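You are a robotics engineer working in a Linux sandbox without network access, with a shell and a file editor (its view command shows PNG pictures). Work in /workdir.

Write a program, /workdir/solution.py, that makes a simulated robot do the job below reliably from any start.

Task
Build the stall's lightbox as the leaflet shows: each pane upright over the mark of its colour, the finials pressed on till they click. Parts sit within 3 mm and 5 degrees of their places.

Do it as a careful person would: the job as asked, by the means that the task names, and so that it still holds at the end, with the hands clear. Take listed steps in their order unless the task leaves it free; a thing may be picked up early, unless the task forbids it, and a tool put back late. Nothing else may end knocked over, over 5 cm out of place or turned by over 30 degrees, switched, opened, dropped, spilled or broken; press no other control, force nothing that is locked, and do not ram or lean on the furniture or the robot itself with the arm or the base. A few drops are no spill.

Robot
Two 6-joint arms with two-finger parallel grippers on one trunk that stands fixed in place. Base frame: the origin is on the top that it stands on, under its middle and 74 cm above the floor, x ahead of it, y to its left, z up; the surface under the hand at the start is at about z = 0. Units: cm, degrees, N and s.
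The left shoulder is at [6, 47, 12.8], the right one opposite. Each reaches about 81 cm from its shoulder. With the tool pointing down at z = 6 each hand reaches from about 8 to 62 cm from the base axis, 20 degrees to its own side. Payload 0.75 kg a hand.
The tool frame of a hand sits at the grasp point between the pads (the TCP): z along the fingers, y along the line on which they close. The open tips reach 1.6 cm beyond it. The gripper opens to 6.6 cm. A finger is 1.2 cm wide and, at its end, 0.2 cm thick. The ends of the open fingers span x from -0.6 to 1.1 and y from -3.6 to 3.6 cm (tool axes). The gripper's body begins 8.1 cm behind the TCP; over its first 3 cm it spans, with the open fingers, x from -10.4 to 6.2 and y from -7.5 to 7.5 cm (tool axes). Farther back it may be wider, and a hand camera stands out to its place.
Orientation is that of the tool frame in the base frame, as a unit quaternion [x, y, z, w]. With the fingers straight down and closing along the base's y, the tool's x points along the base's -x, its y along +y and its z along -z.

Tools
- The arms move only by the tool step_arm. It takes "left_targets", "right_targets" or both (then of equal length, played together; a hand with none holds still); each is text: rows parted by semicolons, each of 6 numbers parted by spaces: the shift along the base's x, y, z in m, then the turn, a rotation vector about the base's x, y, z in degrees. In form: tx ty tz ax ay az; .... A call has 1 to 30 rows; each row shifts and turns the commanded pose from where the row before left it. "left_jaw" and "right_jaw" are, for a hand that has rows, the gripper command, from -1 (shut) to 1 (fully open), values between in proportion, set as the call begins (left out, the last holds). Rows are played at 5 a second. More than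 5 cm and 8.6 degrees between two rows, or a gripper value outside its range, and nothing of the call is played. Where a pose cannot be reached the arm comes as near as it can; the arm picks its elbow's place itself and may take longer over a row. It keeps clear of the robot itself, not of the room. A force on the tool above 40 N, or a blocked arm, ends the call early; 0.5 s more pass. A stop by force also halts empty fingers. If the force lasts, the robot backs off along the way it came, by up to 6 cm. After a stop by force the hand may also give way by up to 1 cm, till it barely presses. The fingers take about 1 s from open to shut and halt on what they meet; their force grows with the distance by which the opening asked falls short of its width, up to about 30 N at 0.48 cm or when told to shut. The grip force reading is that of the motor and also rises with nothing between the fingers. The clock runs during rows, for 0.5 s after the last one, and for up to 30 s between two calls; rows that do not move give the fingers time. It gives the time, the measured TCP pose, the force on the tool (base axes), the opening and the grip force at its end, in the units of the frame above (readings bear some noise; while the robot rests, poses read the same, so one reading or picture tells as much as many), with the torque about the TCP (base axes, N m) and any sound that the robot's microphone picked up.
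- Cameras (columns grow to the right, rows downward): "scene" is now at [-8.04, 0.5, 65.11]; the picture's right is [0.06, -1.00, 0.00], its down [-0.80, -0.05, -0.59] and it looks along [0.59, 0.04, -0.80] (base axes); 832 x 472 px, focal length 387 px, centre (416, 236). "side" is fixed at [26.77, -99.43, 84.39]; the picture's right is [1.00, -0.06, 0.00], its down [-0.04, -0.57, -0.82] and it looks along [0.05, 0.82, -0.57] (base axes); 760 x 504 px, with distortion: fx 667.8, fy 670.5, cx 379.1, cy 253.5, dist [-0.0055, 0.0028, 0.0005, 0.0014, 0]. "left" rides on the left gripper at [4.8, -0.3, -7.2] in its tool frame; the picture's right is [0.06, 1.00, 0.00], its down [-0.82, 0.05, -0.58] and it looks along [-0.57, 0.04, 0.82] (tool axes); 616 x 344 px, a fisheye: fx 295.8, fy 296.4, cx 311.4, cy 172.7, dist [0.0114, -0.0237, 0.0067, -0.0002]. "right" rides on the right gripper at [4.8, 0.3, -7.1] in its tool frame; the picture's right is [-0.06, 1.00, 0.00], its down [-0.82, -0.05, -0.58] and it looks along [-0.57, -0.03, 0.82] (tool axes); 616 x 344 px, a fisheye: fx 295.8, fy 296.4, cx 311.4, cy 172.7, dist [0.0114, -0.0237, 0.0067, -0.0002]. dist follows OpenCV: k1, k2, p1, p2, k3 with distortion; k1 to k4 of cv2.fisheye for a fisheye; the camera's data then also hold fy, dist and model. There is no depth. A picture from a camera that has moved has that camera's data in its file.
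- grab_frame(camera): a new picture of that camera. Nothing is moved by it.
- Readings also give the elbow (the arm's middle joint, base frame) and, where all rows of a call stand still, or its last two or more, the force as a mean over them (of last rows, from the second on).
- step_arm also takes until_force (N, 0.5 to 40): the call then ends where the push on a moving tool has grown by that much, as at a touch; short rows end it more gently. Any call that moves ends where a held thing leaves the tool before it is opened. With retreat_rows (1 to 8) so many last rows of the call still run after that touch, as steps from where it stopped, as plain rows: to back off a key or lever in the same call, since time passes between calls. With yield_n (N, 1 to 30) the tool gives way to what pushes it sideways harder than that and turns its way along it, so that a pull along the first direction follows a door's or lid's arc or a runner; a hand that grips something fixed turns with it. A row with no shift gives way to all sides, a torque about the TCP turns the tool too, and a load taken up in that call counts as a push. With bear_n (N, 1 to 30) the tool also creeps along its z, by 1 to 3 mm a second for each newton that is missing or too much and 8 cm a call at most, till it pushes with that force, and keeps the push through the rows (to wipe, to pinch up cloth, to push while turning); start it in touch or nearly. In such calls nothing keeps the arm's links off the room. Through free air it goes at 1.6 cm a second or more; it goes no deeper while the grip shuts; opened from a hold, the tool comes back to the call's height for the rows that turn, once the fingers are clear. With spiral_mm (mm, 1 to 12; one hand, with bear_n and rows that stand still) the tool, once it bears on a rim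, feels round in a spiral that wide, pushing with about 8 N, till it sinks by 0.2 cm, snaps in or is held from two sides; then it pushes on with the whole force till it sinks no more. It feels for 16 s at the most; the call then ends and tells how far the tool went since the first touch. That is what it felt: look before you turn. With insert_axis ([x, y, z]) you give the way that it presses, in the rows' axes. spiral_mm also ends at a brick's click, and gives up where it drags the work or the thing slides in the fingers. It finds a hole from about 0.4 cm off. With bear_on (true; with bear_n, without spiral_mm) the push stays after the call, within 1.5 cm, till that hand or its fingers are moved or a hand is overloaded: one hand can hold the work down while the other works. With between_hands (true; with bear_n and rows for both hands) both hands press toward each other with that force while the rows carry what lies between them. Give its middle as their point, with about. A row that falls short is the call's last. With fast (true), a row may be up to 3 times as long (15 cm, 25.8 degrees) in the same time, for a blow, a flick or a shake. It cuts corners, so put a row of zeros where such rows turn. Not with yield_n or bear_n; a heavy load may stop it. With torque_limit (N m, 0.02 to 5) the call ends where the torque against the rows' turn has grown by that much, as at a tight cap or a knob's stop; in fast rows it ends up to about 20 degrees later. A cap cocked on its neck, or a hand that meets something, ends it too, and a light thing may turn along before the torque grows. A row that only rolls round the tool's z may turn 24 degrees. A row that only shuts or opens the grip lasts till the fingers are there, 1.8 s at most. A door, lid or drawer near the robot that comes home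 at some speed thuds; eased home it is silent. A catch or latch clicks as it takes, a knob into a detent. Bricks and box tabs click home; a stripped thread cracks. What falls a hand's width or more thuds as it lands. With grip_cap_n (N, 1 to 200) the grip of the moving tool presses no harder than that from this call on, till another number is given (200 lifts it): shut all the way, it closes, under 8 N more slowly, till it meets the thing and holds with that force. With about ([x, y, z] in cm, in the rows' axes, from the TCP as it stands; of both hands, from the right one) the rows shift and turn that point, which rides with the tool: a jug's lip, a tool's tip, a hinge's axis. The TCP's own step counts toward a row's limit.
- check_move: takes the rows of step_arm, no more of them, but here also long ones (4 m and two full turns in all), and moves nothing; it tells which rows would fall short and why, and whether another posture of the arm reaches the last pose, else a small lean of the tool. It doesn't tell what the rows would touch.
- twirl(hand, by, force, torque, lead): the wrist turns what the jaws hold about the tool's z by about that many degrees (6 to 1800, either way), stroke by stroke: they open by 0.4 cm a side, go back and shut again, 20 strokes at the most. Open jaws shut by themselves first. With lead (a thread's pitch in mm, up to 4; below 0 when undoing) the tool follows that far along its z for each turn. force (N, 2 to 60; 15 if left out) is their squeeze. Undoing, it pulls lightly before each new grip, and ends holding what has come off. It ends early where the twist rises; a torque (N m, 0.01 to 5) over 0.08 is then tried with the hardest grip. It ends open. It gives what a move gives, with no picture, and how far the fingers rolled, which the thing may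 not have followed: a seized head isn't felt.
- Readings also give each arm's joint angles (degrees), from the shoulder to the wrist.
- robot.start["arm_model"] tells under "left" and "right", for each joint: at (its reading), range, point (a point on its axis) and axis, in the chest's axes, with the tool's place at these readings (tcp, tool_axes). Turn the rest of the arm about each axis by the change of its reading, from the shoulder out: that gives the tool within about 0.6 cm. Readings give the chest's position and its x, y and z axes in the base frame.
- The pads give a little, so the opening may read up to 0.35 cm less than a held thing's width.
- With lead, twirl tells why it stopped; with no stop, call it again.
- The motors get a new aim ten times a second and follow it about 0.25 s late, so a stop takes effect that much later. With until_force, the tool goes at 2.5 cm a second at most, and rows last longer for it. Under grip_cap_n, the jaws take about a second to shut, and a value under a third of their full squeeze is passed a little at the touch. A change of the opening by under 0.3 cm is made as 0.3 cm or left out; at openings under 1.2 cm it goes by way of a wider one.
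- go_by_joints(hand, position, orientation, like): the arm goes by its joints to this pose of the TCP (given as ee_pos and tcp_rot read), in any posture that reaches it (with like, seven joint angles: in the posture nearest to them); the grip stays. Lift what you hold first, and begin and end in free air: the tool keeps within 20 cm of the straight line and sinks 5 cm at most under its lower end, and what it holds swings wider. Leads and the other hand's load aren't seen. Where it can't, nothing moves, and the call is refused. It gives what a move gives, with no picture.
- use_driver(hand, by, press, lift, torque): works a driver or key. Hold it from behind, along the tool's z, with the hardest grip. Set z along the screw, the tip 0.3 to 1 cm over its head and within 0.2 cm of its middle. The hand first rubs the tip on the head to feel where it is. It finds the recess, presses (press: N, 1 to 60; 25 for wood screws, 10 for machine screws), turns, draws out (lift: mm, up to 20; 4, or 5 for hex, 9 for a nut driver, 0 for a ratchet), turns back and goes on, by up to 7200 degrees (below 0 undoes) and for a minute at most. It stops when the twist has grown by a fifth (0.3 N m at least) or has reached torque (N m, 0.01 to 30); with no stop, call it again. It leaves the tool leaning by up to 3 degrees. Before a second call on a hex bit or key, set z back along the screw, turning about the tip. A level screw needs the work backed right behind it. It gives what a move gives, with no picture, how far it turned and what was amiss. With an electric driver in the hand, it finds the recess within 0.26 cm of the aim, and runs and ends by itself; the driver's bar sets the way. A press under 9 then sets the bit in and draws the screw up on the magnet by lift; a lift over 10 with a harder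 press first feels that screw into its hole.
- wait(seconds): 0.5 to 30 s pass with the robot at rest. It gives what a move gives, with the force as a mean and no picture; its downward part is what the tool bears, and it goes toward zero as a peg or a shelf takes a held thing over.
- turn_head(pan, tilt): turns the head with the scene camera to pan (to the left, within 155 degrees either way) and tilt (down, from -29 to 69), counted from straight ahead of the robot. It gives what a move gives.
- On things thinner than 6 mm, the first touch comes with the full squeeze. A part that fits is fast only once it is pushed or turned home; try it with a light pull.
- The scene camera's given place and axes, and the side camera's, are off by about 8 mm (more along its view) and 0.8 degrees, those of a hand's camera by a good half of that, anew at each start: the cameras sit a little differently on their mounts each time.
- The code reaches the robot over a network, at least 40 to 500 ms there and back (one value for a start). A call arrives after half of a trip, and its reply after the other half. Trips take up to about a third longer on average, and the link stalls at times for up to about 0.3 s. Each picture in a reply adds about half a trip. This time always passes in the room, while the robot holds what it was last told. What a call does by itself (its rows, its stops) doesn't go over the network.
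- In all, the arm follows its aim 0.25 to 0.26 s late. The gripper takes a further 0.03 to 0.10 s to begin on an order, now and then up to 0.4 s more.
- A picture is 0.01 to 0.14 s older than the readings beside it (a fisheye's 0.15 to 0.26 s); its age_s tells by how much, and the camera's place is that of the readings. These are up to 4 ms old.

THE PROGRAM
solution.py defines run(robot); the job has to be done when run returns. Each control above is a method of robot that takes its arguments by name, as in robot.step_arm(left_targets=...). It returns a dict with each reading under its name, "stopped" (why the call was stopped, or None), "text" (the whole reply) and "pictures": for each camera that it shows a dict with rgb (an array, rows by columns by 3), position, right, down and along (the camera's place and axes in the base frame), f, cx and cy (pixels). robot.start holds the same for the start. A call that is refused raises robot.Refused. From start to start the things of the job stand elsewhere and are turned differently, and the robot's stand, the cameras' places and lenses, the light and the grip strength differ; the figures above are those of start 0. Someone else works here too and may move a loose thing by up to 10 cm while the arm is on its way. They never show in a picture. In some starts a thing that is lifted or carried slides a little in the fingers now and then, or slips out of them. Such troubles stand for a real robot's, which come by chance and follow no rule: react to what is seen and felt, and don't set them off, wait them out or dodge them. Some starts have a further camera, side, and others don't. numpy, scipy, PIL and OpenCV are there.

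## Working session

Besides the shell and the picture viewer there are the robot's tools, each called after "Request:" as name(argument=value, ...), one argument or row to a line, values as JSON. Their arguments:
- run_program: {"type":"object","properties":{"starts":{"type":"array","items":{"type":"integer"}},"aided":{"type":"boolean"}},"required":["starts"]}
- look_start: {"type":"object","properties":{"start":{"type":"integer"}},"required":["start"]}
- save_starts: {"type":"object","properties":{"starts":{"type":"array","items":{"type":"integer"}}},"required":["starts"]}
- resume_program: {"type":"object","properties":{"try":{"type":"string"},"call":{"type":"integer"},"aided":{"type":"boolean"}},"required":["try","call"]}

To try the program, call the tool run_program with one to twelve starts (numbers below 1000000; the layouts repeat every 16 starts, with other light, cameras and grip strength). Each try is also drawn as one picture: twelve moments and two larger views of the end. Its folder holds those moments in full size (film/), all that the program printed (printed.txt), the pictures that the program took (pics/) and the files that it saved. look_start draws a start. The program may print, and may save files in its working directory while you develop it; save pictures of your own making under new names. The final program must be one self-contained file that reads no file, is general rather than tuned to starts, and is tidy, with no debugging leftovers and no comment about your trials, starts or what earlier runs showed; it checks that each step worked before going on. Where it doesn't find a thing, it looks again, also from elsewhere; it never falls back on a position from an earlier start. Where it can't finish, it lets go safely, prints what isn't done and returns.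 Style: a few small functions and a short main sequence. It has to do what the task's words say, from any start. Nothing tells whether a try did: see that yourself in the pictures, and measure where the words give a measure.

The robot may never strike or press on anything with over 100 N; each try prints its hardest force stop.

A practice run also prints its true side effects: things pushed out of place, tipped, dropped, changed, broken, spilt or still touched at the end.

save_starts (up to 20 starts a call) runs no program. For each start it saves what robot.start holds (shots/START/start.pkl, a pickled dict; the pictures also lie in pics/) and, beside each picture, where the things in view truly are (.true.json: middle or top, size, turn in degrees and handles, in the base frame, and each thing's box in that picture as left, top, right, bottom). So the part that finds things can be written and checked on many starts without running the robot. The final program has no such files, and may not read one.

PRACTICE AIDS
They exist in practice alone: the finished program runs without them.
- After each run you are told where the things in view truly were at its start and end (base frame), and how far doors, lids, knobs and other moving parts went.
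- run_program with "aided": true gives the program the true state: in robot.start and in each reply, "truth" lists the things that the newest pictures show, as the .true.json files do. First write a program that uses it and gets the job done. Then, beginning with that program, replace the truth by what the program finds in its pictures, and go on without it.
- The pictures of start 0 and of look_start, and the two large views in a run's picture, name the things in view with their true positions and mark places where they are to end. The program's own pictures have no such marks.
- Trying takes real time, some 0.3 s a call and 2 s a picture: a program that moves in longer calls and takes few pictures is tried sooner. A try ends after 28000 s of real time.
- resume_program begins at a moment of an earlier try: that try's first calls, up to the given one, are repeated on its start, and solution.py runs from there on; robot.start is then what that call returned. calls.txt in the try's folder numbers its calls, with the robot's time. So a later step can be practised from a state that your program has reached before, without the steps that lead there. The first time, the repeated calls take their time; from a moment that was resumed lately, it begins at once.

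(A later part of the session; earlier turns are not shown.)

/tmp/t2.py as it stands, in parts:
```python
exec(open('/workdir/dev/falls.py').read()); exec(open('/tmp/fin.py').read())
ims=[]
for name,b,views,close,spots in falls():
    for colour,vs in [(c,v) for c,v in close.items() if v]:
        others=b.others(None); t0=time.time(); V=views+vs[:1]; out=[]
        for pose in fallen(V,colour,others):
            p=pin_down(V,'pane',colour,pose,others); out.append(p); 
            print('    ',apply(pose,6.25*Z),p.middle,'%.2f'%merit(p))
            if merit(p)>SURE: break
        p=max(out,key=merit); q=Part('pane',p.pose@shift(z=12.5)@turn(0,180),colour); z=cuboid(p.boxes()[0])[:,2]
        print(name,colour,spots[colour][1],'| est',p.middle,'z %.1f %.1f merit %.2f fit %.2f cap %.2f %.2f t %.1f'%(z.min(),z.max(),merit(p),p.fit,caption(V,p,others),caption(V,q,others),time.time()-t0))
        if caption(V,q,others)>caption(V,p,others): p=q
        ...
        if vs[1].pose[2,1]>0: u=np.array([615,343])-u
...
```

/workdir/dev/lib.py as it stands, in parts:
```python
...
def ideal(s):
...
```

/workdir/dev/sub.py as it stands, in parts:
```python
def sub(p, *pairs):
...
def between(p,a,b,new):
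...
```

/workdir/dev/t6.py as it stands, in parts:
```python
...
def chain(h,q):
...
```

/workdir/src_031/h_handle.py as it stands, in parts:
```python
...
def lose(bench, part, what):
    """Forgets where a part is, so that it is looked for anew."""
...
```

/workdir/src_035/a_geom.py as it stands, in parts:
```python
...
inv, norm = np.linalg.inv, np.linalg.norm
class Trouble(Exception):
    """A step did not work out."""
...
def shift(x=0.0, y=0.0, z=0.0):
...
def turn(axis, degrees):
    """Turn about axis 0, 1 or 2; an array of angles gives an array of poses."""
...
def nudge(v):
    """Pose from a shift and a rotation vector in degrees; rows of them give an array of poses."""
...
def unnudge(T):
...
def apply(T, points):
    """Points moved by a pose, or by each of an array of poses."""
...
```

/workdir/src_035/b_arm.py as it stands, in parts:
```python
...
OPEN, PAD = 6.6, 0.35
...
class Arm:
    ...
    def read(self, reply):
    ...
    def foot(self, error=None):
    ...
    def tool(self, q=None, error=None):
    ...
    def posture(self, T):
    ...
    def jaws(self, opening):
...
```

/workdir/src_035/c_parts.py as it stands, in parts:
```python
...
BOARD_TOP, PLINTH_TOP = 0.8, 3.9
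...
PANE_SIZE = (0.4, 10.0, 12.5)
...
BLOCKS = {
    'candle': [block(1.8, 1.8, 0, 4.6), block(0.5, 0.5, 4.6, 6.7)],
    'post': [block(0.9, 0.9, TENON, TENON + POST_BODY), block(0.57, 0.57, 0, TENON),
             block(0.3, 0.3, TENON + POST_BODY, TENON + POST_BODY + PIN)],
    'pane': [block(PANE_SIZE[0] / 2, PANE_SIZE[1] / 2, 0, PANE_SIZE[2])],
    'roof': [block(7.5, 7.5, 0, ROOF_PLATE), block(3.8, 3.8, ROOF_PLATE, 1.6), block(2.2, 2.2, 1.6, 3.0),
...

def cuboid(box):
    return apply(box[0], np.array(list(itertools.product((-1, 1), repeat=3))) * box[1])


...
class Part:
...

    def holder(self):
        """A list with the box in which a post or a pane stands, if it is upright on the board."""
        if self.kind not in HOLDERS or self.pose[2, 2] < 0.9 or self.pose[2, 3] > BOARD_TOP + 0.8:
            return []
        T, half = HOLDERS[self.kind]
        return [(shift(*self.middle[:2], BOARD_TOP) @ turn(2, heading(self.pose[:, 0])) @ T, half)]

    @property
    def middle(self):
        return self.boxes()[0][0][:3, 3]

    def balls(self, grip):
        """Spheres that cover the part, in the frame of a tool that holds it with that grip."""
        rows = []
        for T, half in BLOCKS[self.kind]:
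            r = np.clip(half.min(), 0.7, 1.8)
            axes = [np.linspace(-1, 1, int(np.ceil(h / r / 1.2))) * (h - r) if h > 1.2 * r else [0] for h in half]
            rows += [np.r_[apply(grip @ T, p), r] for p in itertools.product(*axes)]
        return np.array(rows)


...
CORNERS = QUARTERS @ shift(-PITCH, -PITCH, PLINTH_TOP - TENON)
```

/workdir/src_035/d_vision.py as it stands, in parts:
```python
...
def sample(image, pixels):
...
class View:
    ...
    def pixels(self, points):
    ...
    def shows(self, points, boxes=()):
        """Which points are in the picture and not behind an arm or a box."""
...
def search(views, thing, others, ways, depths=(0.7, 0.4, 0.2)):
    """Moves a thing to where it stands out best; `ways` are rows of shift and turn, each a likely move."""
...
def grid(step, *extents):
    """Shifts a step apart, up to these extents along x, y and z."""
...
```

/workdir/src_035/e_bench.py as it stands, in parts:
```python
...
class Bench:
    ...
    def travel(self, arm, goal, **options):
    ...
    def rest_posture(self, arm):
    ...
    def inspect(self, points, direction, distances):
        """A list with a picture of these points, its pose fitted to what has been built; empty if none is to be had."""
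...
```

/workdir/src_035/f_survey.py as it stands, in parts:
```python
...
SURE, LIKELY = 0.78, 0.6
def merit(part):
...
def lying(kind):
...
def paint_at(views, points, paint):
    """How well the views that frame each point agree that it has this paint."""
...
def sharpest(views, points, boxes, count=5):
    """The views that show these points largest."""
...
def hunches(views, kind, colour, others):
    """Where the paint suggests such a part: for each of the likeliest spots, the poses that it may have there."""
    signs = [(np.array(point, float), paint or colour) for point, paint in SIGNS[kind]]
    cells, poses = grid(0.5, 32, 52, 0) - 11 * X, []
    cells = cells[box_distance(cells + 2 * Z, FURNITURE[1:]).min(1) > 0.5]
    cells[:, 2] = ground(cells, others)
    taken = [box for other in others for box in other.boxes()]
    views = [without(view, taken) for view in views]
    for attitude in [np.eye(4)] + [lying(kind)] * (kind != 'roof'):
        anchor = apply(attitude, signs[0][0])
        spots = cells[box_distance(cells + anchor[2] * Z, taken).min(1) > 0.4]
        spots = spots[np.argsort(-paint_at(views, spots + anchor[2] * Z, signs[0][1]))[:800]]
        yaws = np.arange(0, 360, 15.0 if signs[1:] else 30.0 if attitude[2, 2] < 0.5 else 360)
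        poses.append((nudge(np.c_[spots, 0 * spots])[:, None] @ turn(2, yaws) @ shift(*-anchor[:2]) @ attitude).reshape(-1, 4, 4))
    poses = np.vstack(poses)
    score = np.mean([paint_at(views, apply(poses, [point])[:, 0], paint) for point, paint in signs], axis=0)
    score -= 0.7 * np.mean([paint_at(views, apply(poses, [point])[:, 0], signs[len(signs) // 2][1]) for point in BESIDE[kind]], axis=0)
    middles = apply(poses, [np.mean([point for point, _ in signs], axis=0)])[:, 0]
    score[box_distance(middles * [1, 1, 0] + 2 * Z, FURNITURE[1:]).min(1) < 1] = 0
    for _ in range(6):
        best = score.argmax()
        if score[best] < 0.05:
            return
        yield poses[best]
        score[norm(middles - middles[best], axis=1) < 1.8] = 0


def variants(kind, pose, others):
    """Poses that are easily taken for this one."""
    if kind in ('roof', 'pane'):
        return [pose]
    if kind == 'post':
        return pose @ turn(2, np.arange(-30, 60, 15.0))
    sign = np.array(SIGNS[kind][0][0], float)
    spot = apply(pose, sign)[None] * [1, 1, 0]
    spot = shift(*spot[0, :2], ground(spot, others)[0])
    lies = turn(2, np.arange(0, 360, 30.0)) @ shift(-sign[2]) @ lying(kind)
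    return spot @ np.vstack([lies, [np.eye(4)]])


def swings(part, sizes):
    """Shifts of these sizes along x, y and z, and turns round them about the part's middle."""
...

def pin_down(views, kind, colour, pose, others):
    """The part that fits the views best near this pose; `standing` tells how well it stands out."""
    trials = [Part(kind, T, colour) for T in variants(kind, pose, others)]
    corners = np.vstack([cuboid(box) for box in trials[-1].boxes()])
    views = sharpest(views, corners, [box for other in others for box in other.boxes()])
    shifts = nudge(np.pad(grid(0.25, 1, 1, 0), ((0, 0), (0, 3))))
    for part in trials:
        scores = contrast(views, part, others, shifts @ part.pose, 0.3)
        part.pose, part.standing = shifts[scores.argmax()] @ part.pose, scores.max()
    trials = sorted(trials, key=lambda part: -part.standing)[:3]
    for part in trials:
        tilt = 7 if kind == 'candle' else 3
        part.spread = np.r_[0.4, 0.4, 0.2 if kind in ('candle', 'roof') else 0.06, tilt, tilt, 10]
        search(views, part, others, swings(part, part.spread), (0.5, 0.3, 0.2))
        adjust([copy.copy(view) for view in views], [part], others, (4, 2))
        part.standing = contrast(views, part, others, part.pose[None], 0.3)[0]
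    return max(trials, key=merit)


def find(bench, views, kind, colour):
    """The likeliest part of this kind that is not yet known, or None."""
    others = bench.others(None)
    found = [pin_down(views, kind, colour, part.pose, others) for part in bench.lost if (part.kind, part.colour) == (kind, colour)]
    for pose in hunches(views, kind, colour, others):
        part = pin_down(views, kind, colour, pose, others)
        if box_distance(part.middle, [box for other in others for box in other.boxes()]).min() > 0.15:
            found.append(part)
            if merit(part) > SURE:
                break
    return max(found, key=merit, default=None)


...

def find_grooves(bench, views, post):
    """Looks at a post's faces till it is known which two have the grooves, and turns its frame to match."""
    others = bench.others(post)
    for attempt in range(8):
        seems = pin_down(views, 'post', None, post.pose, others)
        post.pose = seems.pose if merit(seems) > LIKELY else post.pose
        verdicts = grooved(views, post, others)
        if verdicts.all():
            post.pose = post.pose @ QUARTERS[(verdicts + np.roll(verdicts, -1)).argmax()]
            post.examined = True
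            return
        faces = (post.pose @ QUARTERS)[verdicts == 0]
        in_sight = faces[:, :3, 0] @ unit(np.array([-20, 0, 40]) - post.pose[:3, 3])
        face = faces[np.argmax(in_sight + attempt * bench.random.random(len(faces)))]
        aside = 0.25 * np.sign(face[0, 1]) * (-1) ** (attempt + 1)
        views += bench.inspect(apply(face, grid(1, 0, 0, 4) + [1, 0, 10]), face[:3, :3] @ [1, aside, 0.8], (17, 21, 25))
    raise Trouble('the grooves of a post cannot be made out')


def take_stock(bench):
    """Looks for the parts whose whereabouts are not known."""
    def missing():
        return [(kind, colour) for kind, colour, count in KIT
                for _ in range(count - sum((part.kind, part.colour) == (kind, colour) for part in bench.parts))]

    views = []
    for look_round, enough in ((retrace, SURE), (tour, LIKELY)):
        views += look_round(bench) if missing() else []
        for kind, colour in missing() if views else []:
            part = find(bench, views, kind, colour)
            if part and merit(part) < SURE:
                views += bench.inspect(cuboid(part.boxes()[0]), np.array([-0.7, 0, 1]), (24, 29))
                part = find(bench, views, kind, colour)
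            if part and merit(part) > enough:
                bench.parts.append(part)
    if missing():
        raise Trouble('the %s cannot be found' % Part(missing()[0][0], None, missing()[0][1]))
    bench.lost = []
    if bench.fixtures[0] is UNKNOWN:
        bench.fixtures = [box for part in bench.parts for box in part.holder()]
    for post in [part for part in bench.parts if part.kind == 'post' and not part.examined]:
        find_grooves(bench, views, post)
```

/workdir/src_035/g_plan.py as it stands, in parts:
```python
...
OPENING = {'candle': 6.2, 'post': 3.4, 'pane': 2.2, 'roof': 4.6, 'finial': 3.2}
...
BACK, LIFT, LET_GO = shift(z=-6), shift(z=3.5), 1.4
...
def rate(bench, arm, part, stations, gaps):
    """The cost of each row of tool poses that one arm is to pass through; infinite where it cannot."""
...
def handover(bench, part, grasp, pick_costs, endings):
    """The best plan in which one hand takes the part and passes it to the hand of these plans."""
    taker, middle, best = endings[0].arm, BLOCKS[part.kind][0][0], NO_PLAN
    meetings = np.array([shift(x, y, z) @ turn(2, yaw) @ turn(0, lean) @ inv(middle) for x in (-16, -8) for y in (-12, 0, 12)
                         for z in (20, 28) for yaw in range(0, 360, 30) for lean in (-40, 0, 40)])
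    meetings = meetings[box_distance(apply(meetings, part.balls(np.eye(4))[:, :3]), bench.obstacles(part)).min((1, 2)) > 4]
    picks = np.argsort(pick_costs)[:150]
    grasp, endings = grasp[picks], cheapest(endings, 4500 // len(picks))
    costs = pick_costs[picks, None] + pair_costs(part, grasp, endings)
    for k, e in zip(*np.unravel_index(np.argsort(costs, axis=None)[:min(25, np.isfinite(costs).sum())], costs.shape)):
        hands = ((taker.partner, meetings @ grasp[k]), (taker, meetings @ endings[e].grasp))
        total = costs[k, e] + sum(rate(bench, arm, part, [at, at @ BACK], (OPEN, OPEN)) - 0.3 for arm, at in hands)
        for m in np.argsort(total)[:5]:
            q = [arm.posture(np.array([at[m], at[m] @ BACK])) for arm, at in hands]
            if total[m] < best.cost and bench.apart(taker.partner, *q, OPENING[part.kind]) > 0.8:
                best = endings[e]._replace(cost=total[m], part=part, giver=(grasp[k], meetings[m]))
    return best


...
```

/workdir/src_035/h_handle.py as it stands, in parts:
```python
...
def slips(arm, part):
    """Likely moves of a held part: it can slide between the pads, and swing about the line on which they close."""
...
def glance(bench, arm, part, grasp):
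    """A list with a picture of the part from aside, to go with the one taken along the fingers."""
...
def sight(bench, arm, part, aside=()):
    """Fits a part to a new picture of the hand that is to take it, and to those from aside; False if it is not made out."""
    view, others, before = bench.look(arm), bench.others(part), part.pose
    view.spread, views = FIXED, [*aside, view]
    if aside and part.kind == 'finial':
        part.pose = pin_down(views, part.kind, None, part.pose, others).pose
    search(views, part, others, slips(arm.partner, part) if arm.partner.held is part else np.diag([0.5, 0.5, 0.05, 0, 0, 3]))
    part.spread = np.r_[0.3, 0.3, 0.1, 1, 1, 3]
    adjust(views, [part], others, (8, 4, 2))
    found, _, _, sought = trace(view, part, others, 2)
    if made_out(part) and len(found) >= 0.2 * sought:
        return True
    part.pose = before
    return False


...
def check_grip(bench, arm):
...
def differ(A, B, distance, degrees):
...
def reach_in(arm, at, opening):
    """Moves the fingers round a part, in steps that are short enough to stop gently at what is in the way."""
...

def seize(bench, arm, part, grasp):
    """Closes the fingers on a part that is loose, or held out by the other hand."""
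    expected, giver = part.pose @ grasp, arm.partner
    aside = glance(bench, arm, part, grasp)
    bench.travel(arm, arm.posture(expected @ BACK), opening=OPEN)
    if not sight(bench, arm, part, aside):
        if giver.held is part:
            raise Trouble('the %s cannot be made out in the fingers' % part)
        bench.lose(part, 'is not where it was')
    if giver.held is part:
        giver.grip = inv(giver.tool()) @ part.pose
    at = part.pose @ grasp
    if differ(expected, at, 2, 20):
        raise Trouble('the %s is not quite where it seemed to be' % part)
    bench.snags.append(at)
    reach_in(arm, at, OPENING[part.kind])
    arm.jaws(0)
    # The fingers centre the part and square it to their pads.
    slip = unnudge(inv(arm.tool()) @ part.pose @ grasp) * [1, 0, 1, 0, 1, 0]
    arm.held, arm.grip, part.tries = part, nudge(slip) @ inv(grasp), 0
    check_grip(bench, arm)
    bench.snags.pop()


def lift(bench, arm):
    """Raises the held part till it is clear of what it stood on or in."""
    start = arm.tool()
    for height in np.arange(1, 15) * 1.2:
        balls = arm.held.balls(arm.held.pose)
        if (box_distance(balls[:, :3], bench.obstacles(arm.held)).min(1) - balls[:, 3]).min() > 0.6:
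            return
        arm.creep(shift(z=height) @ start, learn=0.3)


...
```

View /workdir/v.png

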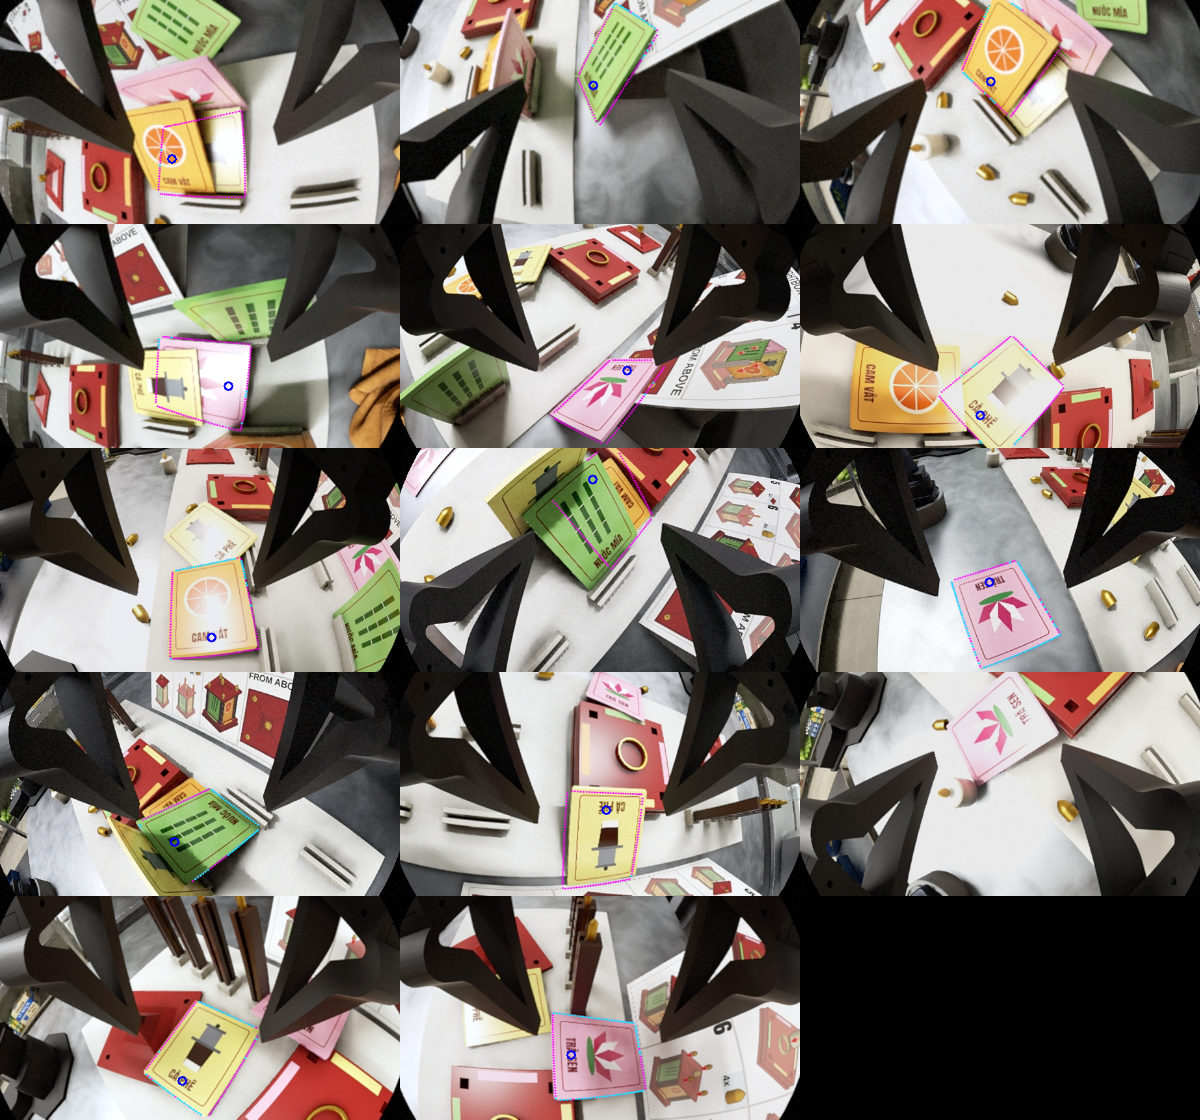

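```bash
cd /workdir && cat > /tmp/fin.py <<'E'
PANE_MIDDLE = BLOCKS['pane'][0][0]
def rim(inset):
    y, z = np.array(PANE_SIZE[1:]) / 2 - inset
    return np.array([(0, a * y, b * z) for a in np.linspace(-1, 1, 5) for b in np.linspace(-1, 1, 5) if max(abs(a), abs(b)) == 1])

def fallen(views, colour):
    """Where the paint suggests a pane that lies or leans in any way."""
    cells, random = grid(1, 32, 52, 3) + [-11, 0, 3.5], np.random.default_rng(0)
    paint = paint_at(views, cells, colour)
    for _ in range(3):
        best = cells[np.argsort(-paint)[:300]]
        spot = np.median(best[norm(best - best[(cdist(best, best) < 8).sum(1).argmax()], axis=1) < 12], axis=0)
        paint[norm(cells - spot, axis=1) < 9] = 0
        near = sharpest(views, spot + grid(5, 5, 5, 0), [], 8)
        poses = shift(*spot) @ nudge(np.c_[random.normal(0, 2, (8000, 3)), Rotation.random(8000, random).as_rotvec(degrees=True)])
        for size in 0.8 ** np.arange(12):
            poses[:, 2, 3] -= np.minimum(apply(poses, rim(0))[..., 2].min(1), 0)
            inside, outside = (paint_at(near, apply(poses, rim(inset)), colour).mean(1) for inset in (0.3 + size, -0.3 - size))
            poses = poses[np.argsort(outside - inside)[:int(4 + 200 * size)]]
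            poses = np.vstack([poses, random.choice(poses, 2000) @ nudge(random.normal(size=(2000, 6)) * size * [1, 1, 1, 10, 10, 10])])
        yield poses[0] @ inv(PANE_MIDDLE)

def caption(views, pane, others):
    """How much darker the strip of a pane's caption is than the plain one over it."""
    strips = [apply(pane.pose, grid(0.2, 0, 2, 0.3) + z * Z) for z in (2.1, 3.2)]
    boxes = [box for other in others for box in other.boxes()]
    darker = 0
    for view in sharpest(views, np.vstack(strips), boxes):
        low, high = (sample(view.rgb, view.pixels(points)).mean() for points in strips)
        darker += np.log(high / low) * view.shows(np.vstack(strips), boxes).all()
    return darker
import inspect as I
src=open('/workdir/src/f_survey.py').read(); src=src[src.index('def pin_down'):src.index('def find(')]
exec(src.replace("0.2 if kind in ('candle', 'roof') else 0.06","0.4").replace("tilt = 7 if kind == 'candle' else 3","tilt=4"))
E
sed -i 's/fallen(V,colour,others)/fallen(V,colour)/' /tmp/t2.py; python3 /tmp/t2.py
```

```text
     [  5.14 -17.13   1.71] [  5.14 -17.05   2.09] 0.53
     [  3.14 -15.65   5.01] [  3.1  -15.66   5.09] 0.37
     [ -0.25 -47.87   1.11] [ -0.61 -48.47   0.87] 0.25
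start0 yellow [  4.4 -17.2   2.2] yaw 179 tilt 90 [0.8, 3.6] | est [  5.14 -17.05   2.09] z 0.4 3.8 merit 0.53 fit 0.47 cap 0.30 -0.67 t 3.2
     [ 20.64 -17.42   6.45] [ 20.82 -17.33   6.39] 1.00
start0 green [ 20.7 -17.5   6.5] yaw -68 tilt 50 [-0.2, 13.2] | est [ 20.82 -17.33   6.39] z -0.3 13.1 merit 1.00 fit 0.85 cap 0.22 0.45 t 1.2
     [ -4.69 -48.34   6.24] [ -5.17 -48.6    6.49] 0.29
     [  4.65 -14.68   4.14] [  4.4  -14.27   4.28] 0.56
     [  4.53 -14.6    4.24] [  4.45 -14.26   4.17] 0.55
start0 orange [  4.2 -14.5   4.4] yaw -90 tilt 58 [0.9, 7.9] | est [  4.4  -14.27   4.28] z 0.8 7.8 merit 0.56 fit 0.51 cap 1.01 -0.46 t 3.0
     [  4.74 -23.97   2.43] [  5.04 -24.02   2.07] 0.66
     [-1.82  3.64  2.05] [-1.65  3.15  2.  ] 0.73
     [ 22.91 -14.17   5.02] [ 23.07 -14.07   5.09] 0.60
start25 pink [  4.8 -24.2   2.4] yaw 170 tilt 91 [0.8, 3.9] | est [-1.65  3.15  2.  ] z 1.6 2.4 merit 0.73 fit 0.74 cap 0.00 0.00 t 3.3
     [ 18.94 -19.84   4.45] [ 19.29 -19.87   4.3 ] 0.97
start28 pink [ 19.1 -20.1   4.3] yaw -179 tilt 90 [0.0, 8.5] | est [ 19.29 -19.87   4.3 ] z -0.0 8.6 merit 0.97 fit 0.92 cap -0.08 0.36 t 0.8
     [ -7.91 -13.32   2.54] [ -8.05 -13.27   2.51] 0.92
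start28 yellow [ -8.2 -13.4   2.6] yaw -141 tilt 90 [0.8, 4.4] | est [ -8.05 -13.27   2.51] z 0.6 4.5 merit 0.92 fit 0.78 cap -0.01 1.14 t 1.2
     [ -6.11 -49.53   4.04] [ -6.11 -49.79   3.92] 0.40
     [ -8.26 -24.85   1.89] [ -8.35 -24.78   1.99] 1.08
start28 orange [ -8.6 -25.    2.1] yaw -178 tilt 90 [0.8, 3.4] | est [ -8.35 -24.78   1.99] z 0.6 3.4 merit 1.08 fit 0.85 cap -0.40 1.93 t 1.9
     [ -4.74 -48.39   5.91] [ -4.86 -48.84   5.8 ] 0.27
     [  3.06 -11.89   2.19] [  3.43 -11.89   1.85] 0.71
     [ -5.04 -48.04   5.99] [ -4.99 -48.21   5.88] 0.32
start3 orange [  3.2 -14.1   2.2] yaw 179 tilt 90 [0.8, 3.6] | est [  3.43 -11.89   1.85] z 0.3 3.4 merit 0.71 fit 0.53 cap 0.81 0.97 t 2.5
     [-25.3  -25.19   0.22] [-25.39 -25.27   0.24] 1.24
start3 pink [-25.6 -25.3   0.2] yaw 10 tilt 90 [0.0, 0.4] | est [-25.39 -25.27   0.24] z -0.0 0.5 merit 1.24 fit 1.00 cap 0.83 -0.01 t 0.7
     [  2.9  -17.05   4.71] [  3.16 -16.98   4.47] 0.82
start3 green [  3.3 -17.2   4.4] yaw -90 tilt 58 [0.8, 7.9] | est [  3.16 -16.98   4.47] z 1.0 7.9 merit 0.82 fit 0.76 cap 0.63 0.21 t 1.1
     [11.08 -3.37  2.63] [11.24 -3.34  2.63] 1.16
start4 yellow [11.1 -3.3  2.7] yaw -88 tilt 109 [0.4, 5.1] | est [11.24 -3.34  2.63] z 0.2 5.0 merit 1.16 fit 0.94 cap 0.05 0.53 t 1.2
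     [-13.    -0.25   2.35] [-13.07  -0.07   2.23] 0.69
     [-1.19 12.22  3.65] [-1.07 12.15  3.59] 0.03
     [ 20.44 -13.74   6.17] [ 19.81 -13.41   6.2 ] 0.51
start4 pink [-13.2  -0.1   2.3] yaw -105 tilt 106 [0.0, 4.6] | est [-13.07  -0.07   2.23] z 0.0 4.4 merit 0.69 fit 0.60 cap 0.92 0.00 t 3.4
     [-1.83 16.6   1.66] [-1.69 16.57  1.5 ] 1.23
start5 yellow [-1.9 16.7  1.6] yaw 102 tilt 92 [0.8, 2.4] | est [-1.69 16.57  1.5 ] z 0.6 2.4 merit 1.23 fit 1.00 cap 0.05 1.13 t 1.0
     [11.18  8.99  2.85] [11.38  9.16  2.59] 0.99
start5 pink [11.3  9.2  2.7] yaw -89 tilt 109 [0.4, 5.0] | est [11.38  9.16  2.59] z 0.3 4.9 merit 0.99 fit 0.90 cap 0.14 0.04 t 1.0
```

```bash
cd /workdir && cat dev/sub.py && cat > /tmp/e1.py <<'E'
exec(open('/workdir/dev/sub.py').read())
sub('src/c_parts.py', """    @property
    def middle(self):""", """    @property
    def fallen(self):
        return self.kind == 'pane' and self.pose[2, 2] < 0.97

    @property
    def middle(self):""")
sub('src/c_parts.py', """

def cuboid(box):""", """PANE_MIDDLE = BLOCKS['pane'][0][0]


def cuboid(box):""")
sub('src/f_survey.py', "[lying(kind)] * (kind != 'roof')", "[lying(kind)] * (kind not in ('roof', 'pane'))",
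"""def variants(kind, pose, others):""", '''def rim(inset):
    """Points round a pane, so far inside its edges, counted from its middle."""
    points = grid(0.5, 0, 1, 1)
    return points[np.abs(points).max(1) == 1] * (np.array(PANE_SIZE) / 2 - inset)


def fallen_panes(views, colour):
    """Poses in which the paint suggests that a pane lies or leans, at whatever slant."""
    cells, random = grid(1, 32, 52, 3) + [-11, 0, 3.5], np.random.default_rng(0)
    paint = paint_at(views, cells, colour)
    for _ in range(3):
        best = cells[np.argsort(-paint)[:300]]
        apart = cdist(best, best)
        spot = np.median(best[apart[(apart < 8).sum(1).argmax()] < 12], axis=0)
        paint[norm(cells - spot, axis=1) < 9] = 0
        near = sharpest(views, spot + grid(5, 5, 5, 0), [], 8)
        poses = nudge(np.c_[random.normal(spot, 2, (8000, 3)), Rotation.random(8000, random).as_rotvec(degrees=True)])
        for size in 0.8 ** np.arange(12) if near else ():
            poses[:, 2, 3] -= np.minimum(apply(poses, rim(0))[..., 2].min(1), 0)
            inside, outside = (paint_at(near, apply(poses, rim(inset)), colour).mean(1) for inset in (0.3 + size, -0.3 - size))
            poses = poses[np.argsort(outside - inside)[:int(4 + 200 * size)]]
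            poses = np.vstack([poses, random.choice(poses, 2000) @ nudge(random.normal(0, size, (2000, 6)) * [1, 1, 1, 10, 10, 10])])
        yield poses[0] @ inv(PANE_MIDDLE)


def variants(kind, pose, others):''',
"""        tilt = 7 if kind == 'candle' else 3
        part.spread = np.r_[0.4, 0.4, 0.2 if kind in ('candle', 'roof') else 0.06, tilt, tilt, 10]""",
"""        rise, tilt = (0.4, 4) if part.fallen else {'candle': (0.2, 7), 'roof': (0.2, 3)}.get(kind, (0.06, 3))
        part.spread = np.r_[0.4, 0.4, rise, tilt, tilt, 10]""",
"    for pose in hunches(views, kind, colour, others):", "    for pose in itertools.chain(hunches(views, kind, colour, others), fallen_panes(views, colour) if colour else ()):",
"""def take_stock(bench):""", '''def caption(views, pose, others):
    """How much darker a pane with this pose is where its caption belongs than in the plain strip over that."""
    strips = apply(pose @ np.array([shift(z=2.1), shift(z=3.2)]), grid(0.2, 0, 2, 0.3))
    boxes = [box for other in others for box in other.boxes()]
    return sum(np.diff(np.log(sample(view.rgb, view.pixels(strips)).mean((1, 2)) + 0.02))[0]
               * view.shows(np.vstack(strips), boxes).all() for view in views)


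def find_foot(bench, views, pane):
    """Takes a close look at a fallen pane, and turns its frame so that its caption is at its foot."""
    corners, others, normal = cuboid(pane.boxes()[0]), bench.others(pane), pane.pose[:3, 0] * np.sign(pane.pose[2, 0])
    for aside in (-0.6, 0.6):
        views += bench.inspect(corners, normal + [-0.4, aside, 0.5], (19, 23, 27))
    seems = pin_down(views, 'pane', pane.colour, pane.pose, others)
    pose = seems.pose if merit(seems) > LIKELY else pane.pose
    near = sharpest(views, corners, [box for other in others for box in other.boxes()])
    pane.pose = max(pose, pose @ shift(z=PANE_SIZE[2]) @ turn(0, 180), key=lambda T: caption(near, T, others))
    pane.examined = True


def take_stock(bench):''',
"""        find_grooves(bench, views, post)""", """        find_grooves(bench, views, post)
    for pane in [part for part in bench.parts if part.fallen and not part.examined and not any(arm.held for arm in bench.arms)]:
        find_foot(bench, views, pane)""")
sub('src/g_plan.py', """    meetings = np.array([shift(x, y, z) @ turn(2, yaw) @ turn(0, lean) @ inv(middle) for x in (-16, -8) for y in (-12, 0, 12)
                         for z in (20, 28) for yaw in range(0, 360, 30) for lean in (-40, 0, 40)])""",
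"""    leans = range(-120, 121, 40) if part.fallen else (-40, 0, 40)
    meetings = np.array([shift(x, y, z) @ turn(2, yaw) @ turn(0, lean) @ inv(middle) for x in (-16, -8) for y in (-12, 0, 12)
                         for z in (20, 28) for yaw in range(0, 360, 30) for lean in leans])""")
between('src/h_handle.py', 'def seize(bench', 'def lift(bench', '''def close_on(bench, arm, part, grasp, opening):
    """Closes the fingers on a part that is loose, or held out by the other hand. The grasp is noted as a snag."""
    expected, giver = part.pose @ grasp, arm.partner
    aside = glance(bench, arm, part, grasp)
    bench.travel(arm, arm.posture(expected @ BACK), opening=OPEN)
    if not sight(bench, arm, part, aside):
        if giver.held is part:
            raise Trouble('the %s cannot be made out in the fingers' % part)
        bench.lose(part, 'is not where it was')
    if giver.held is part:
        giver.grip = inv(giver.tool()) @ part.pose
    at = part.pose @ grasp
    if differ(expected, at, 2, 20):
        raise Trouble('the %s is not quite where it seemed to be' % part)
    bench.snags.append(at)
    reach_in(arm, at, opening)
    arm.jaws(0)


def seize(bench, arm, part, grasp):
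    close_on(bench, arm, part, grasp, OPENING[part.kind])
    # The fingers centre the part and square it to their pads.
    slip = unnudge(inv(arm.tool()) @ part.pose @ grasp) * [1, 0, 1, 0, 1, 0]
    arm.held, arm.grip, part.tries = part, nudge(slip) @ inv(grasp), 0
    check_grip(bench, arm)
    bench.snags.pop()


''')
sub('src/h_handle.py', """    search(views, part, others, slips(arm.partner, part) if arm.partner.held is part else np.diag([0.5, 0.5, 0.05, 0, 0, 3]))
    part.spread = np.r_[0.3, 0.3, 0.1, 1, 1, 3]""", """    ways = swings(part, [0.4, 0.4, 0.3, 1, 1, 2]) if part.fallen else np.diag([0.5, 0.5, 0.05, 0, 0, 3])
    search(views, part, others, slips(arm.partner, part) if arm.partner.held is part else ways)
    part.spread = np.r_[0.3, 0.3, 0.3 if part.fallen else 0.1, 1, 1, 3]""")
E
python3 /tmp/e1.py; grep -n "def close_on" -B3 -A3 src/h_handle.py; grep -n "def lift" -B4 -A2 src/h_handle.py
```

```text
def sub(p, *pairs):
    s=open(p).read()
    for a,b in zip(pairs[::2],pairs[1::2]):
        assert s.count(a)==1,(p,a,s.count(a))
        s=s.replace(a,b)
    open(p,'w').write(s)
def between(p,a,b,new):
    s=open(p).read(); assert s.count(a)==1,(a,s.count(a)); i=s.index(a); j=s.index(b,i) if b else len(s)
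    open(p,'w').write(s[:i]+new+s[j:])
76-    arm.settle(at, within=0.12)
77-
78-
79:def close_on(bench, arm, part, grasp, opening):
80-    """Closes the fingers on a part that is loose, or held out by the other hand. The grasp is noted as a snag."""
81-    expected, giver = part.pose @ grasp, arm.partner
82-    aside = glance(bench, arm, part, grasp)
103-    check_grip(bench, arm)
104-    bench.snags.pop()
105-
106-
107:def lift(bench, arm):
108-    """Raises the held part till it is clear of what it stood on or in."""
109-    start = arm.tool()
```

```bash
cd /workdir && cat > /tmp/t3.py <<'E'
exec(open('/workdir/dev/lib.py').read())
TIP=shift(-PAD,0,-1.6)
def built(s):
    b,C=ideal(s); b.fixtures=[x for p in b.parts for x in p.holder()]
    for p,T in zip([p for p in b.parts if p.kind=='post'],CORNERS): p.pose=T; p.placed=True
    c=[p for p in b.parts if p.kind=='candle'][0]; c.pose=shift(z=PLINTH_TOP); c.placed=True
    for a in b.arms: a.q=a.aim=b.rest_posture(a)
    return b
def pose(y,L,th,s,flip,g=3.2,phi=0):
    return shift(-16,y,0.2)@turn(1,th)@shift(-L)@turn(1,90)@turn(2,90)@turn(0,s)@shift(y=g/2)@turn(1,phi)@turn(2,flip)@TIP
print(pose(0,10,0,60,0))
if __name__=='__main__':
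  for st in (0,2,4):
    b=built(st); pane=[p for p in b.parts if p.colour=='pink'][0]; b.parts=[p for p in b.parts if p.kind!='finial']
    for L in (10,12.5):
      for s0,s1,th in ((60,30,100),(75,30,100),(50,20,100),(60,40,45)):
        for arm in b.arms:
            ys=np.arange(-34,35,4); out=[]
            for flip in (0,180):
                S=[np.array([shift(z=0.4*(k==0))@pose(y,L+1.5*(k==0),th*k/4,s0+(s1-s0)*k/4,flip) for y in ys]) for k in range(5)]
                out.append(rate(b,arm,pane,S,[3.2]*5))
            print(st,L,s0,s1,th,arm.name,[int(y) for y,c in zip(ys,np.min(out,0)) if np.isfinite(c)])
E
python3 /tmp/t3.py
```

```text
[[  0.     0.87   0.5  -25.41]
 [  1.     0.    -0.    -0.35]
 [ -0.     0.5   -0.87   2.39]
 [  0.     0.     0.     1.  ]]
0 10 60 30 100 left [18, 22, 26]
0 10 60 30 100 right []
0 10 75 30 100 left [18, 22, 26, 30]
0 10 75 30 100 right []
0 10 50 20 100 left [18, 22, 26]
0 10 50 20 100 right [-30, -26, -22, -18]
0 10 60 40 45 left [14, 18, 22, 26, 30]
0 10 60 40 45 right [-34, -30, -26, -22, -18]
0 12.5 60 30 100 left [18, 22, 26]
0 12.5 60 30 100 right [-30, -26, -22, -18]
0 12.5 75 30 100 left [18, 22, 26, 30]
0 12.5 75 30 100 right [-34, -30, -26, -22, -18]
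0 12.5 50 20 100 left [14, 18, 22]
0 12.5 50 20 100 right [-26, -22, -18]
0 12.5 60 40 45 left [14, 18, 22, 26]
0 12.5 60 40 45 right [-30, -26, -22, -18]
2 10 60 30 100 left [22, 26, 30]
2 10 60 30 100 right []
2 10 75 30 100 left [18, 22, 26, 30, 34]
2 10 75 30 100 right []
2 10 50 20 100 left [22, 26, 30]
2 10 50 20 100 right [-26, -22, -18]
2 10 60 40 45 left [22, 26, 30, 34]
2 10 60 40 45 right [-26, -22, -18, -14]
2 12.5 60 30 100 left [22, 26, 30]
2 12.5 60 30 100 right [-26, -22, -18]
2 12.5 75 30 100 left [18, 22, 26, 30, 34]
2 12.5 75 30 100 right [-26, -22, -18]
2 12.5 50 20 100 left [22, 26]
2 12.5 50 20 100 right [-18, -14]
2 12.5 60 40 45 left [22, 26, 30]
2 12.5 60 40 45 right [-26, -22, -18, -14]
4 10 60 30 100 left [18]
4 10 60 30 100 right []
4 10 75 30 100 left [18]
4 10 75 30 100 right []
4 10 50 20 100 left []
4 10 50 20 100 right [-34, -30]
4 10 60 40 45 left [6, 10, 14, 18]
4 10 60 40 45 right [-34, -30]
4 12.5 60 30 100 left [10, 18]
4 12.5 60 30 100 right [-34, -30]
4 12.5 75 30 100 left [10, 18]
4 12.5 75 30 100 right [-34, -30]
4 12.5 50 20 100 left [10]
4 12.5 50 20 100 right [-34, -30]
4 12.5 60 40 45 left [6, 10, 14, 18]
4 12.5 60 40 45 right [-34, -30]
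```

```bash
cd /workdir && ls -d runs/038*; cut -c1-170 runs/038_start21/printed.txt | sed -n 1,50p
```

```text
runs/038_start0
runs/038_start21
runs/038_start3
 [1] #26 seize orange pane true [ -1.8 -32.5   7.1] yaw -90 tilt 2 | est-true [ 0.28 -0.07 -0.02] yaw -0.3 tilt 0.9 fit 0.94/164 moved [ 0.21 -0.16 -0.01 -0.05 -0.93 -0.2
drop cost 0.2499638174366431
lies [-28.2 -24.3   0.2] yaw -120 tilt 90 [0.0, 0.4]
  cost 0.2496522201190915
DRAG 0.2 from [-28.2 -24.3   0.2] yaw -120 tilt 90 [0.0, 0.4] by [ 6.3  -2.52  0.   -0.    0.   30.  ] F [-0.5 -0.8 12.8] [-0.02  0.06 -0.13 -0.14 -0.03 -0.39]
   [-28.  -24.4   0.2] yaw -120 tilt 90 [0.0, 0.4] F [ 0.   1.8 -0.2] [-0.01  0.06 -0.07  0.72  0.39 -0.42]
   [-28.  -24.4   0.2] yaw -120 tilt 90 [0.0, 0.4] F [ 0.6  0.8 -0.1] [ 0.02 -0.15 -0.05  0.38  0.38 -0.12]
   [-28.  -24.4   0.2] yaw -120 tilt 90 [0.0, 0.4] F [0.  1.8 1. ] [ 0.03  0.12 -0.07  0.72  0.52 -0.23]
  dragged [-28.  -24.4   0.2] yaw -120 tilt 90 [0.0, 0.4]
STAND pitch 65 over 0.4 press 0.2 L 12.5
  cost 0.6035870994454561
  down [-3.9 -3.9 18.2] [-0.04  0.1   0.36  0.16  0.1   0.31]
  push want 13.60 r 13.94 [-4.6 -4.  19.8]
  push want 13.54 r 13.90 [-4.1 -2.1 17.3]
  push want 13.50 r 13.84 [-3.6 -0.3 15.1]
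  push want 13.44 r 13.81 [-3.7 -2.5 15. ]
  push want 13.41 r 13.80 [-3.4 -2.6 14.8]
  push want 13.40 r 13.77 [-3.8 -3.1 16.7]
  push want 13.37 r 13.76 [-3.8 -1.  16.4]
   [-27.7 -24.1   0.2] yaw -119 tilt 90 [0.0, 0.4]
  th 3 r 13.24 a 3.6 [-0.1  0.6 -2. ] [-27.5 -24.3   0.2] yaw -119 tilt 90 [0.0, 0.4]
  th 7 r 12.95 a 7.7 [-0.5 -0.6 -2.3] [-27.5 -24.3   0.2] yaw -119 tilt 90 [0.0, 0.4]
  th 13 r 12.57 a 13.5 [ 0.   0.  -1.7] [-27.5 -24.3   0.2] yaw -119 tilt 90 [0.0, 0.4]
  th 20 r 12.35 a 20.5 [-0.3  0.2 -1. ] [-27.5 -24.3   0.2] yaw -119 tilt 90 [0.0, 0.4]
  th 28 r 12.06 a 28.2 [ 0.2  0.1 -2.2] [-27.5 -24.3   0.2] yaw -119 tilt 90 [0.0, 0.4]
  th 36 r 11.84 a 36.2 [ 0.   0.1 -0.9] [-27.5 -24.3   0.2] yaw -119 tilt 90 [0.0, 0.4]
  th 44 r 11.49 a 44.5 [-0.6  0.  -1. ] [-27.5 -24.3   0.2] yaw -119 tilt 90 [0.0, 0.4]
  th 52 r 11.16 a 51.8 [-0.4  0.  -1.3] [-27.5 -24.3   0.2] yaw -119 tilt 90 [0.0, 0.4]
  th 60 r 10.81 a 59.6 [-0.4  0.6 -2.2] [-27.5 -24.3   0.2] yaw -119 tilt 90 [0.0, 0.4]
  end [-27.5 -24.3   0.2] yaw -119 tilt 90 [0.0, 0.4]
  cost 0.25000344681429676
DRAG 0.2 from [-27.5 -24.3   0.2] yaw -119 tilt 90 [0.0, 0.4] by [ 5.6  -2.53  0.   -0.    0.   29.  ] F [ 1.1 -1.  10.1] [-0.02 -0.12 -0.13  0.01  0.03 -0.39]
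   [-27.3 -24.3   0.2] yaw -119 tilt 90 [0.0, 0.4] F [ 0.   1.1 -0.6] [ 0.    0.06  0.    0.43  0.09 -0.09]
   [-27.3 -24.3   0.2] yaw -119 tilt 90 [0.0, 0.4] F [0.6 2.2 0.4] [-0.04 -0.01 -0.09  0.5   0.36  0.07]
   [-26.  -25.4   0.2] yaw -112 tilt 90 [0.0, 0.4] F [-2.4  2.6  8.4] [-0.5   0.17 -0.12  0.62  0.98 -0.15]
  dragged [-25.9 -25.6   0.2] yaw -111 tilt 90 [0.0, 0.4]
STAND pitch 38 over 0.8 press 0.2 L 12.5
  cost 1.112453298598766
  down [-2.8 -6.1 18.1] [ 0.04 -0.07  0.4  -0.23 -1.13  0.4 ]
  push want 13.20 r 13.50 [-5.1 -3.1 18.7]
  push want 12.70 r 13.10 [-6.6 -0.5 17.7]
  push want 12.30 r 12.66 [-5.8  0.9 13.1]
  push want 11.86 r 12.33 [-5.1 -0.1 16.5]
  push want 11.53 r 11.95 [-6.   0.7 15.2]
  push want 11.15 r 11.65 [-7.5 -1.8 18.9]
   [-23.6 -25.1   0.2] yaw -111 tilt 90 [0.0, 0.4]
  th 3 r 11.57 a 3.0 [-5.1  3.4 -1. ] [-23.6 -25.1   0.4] yaw -110 tilt 91 [0.0, 0.7]
  th 7 r 11.60 a 6.1 [-5.8  1.4 -0.5] [-23.6 -25.1   0.8] yaw -110 tilt 94 [0.0, 1.5]
  th 13 r 11.64 a 11.7 [-5.7 -0.5 -0.8] [-23.5 -25.1   1.5] yaw -110 tilt 99 [0.0, 3.0]
  th 20 r 11.70 a 17.0 [-5.   0.  -6.3] [-23.4 -25.2   2.2] yaw -110 tilt 104 [0.2, 4.3]
```

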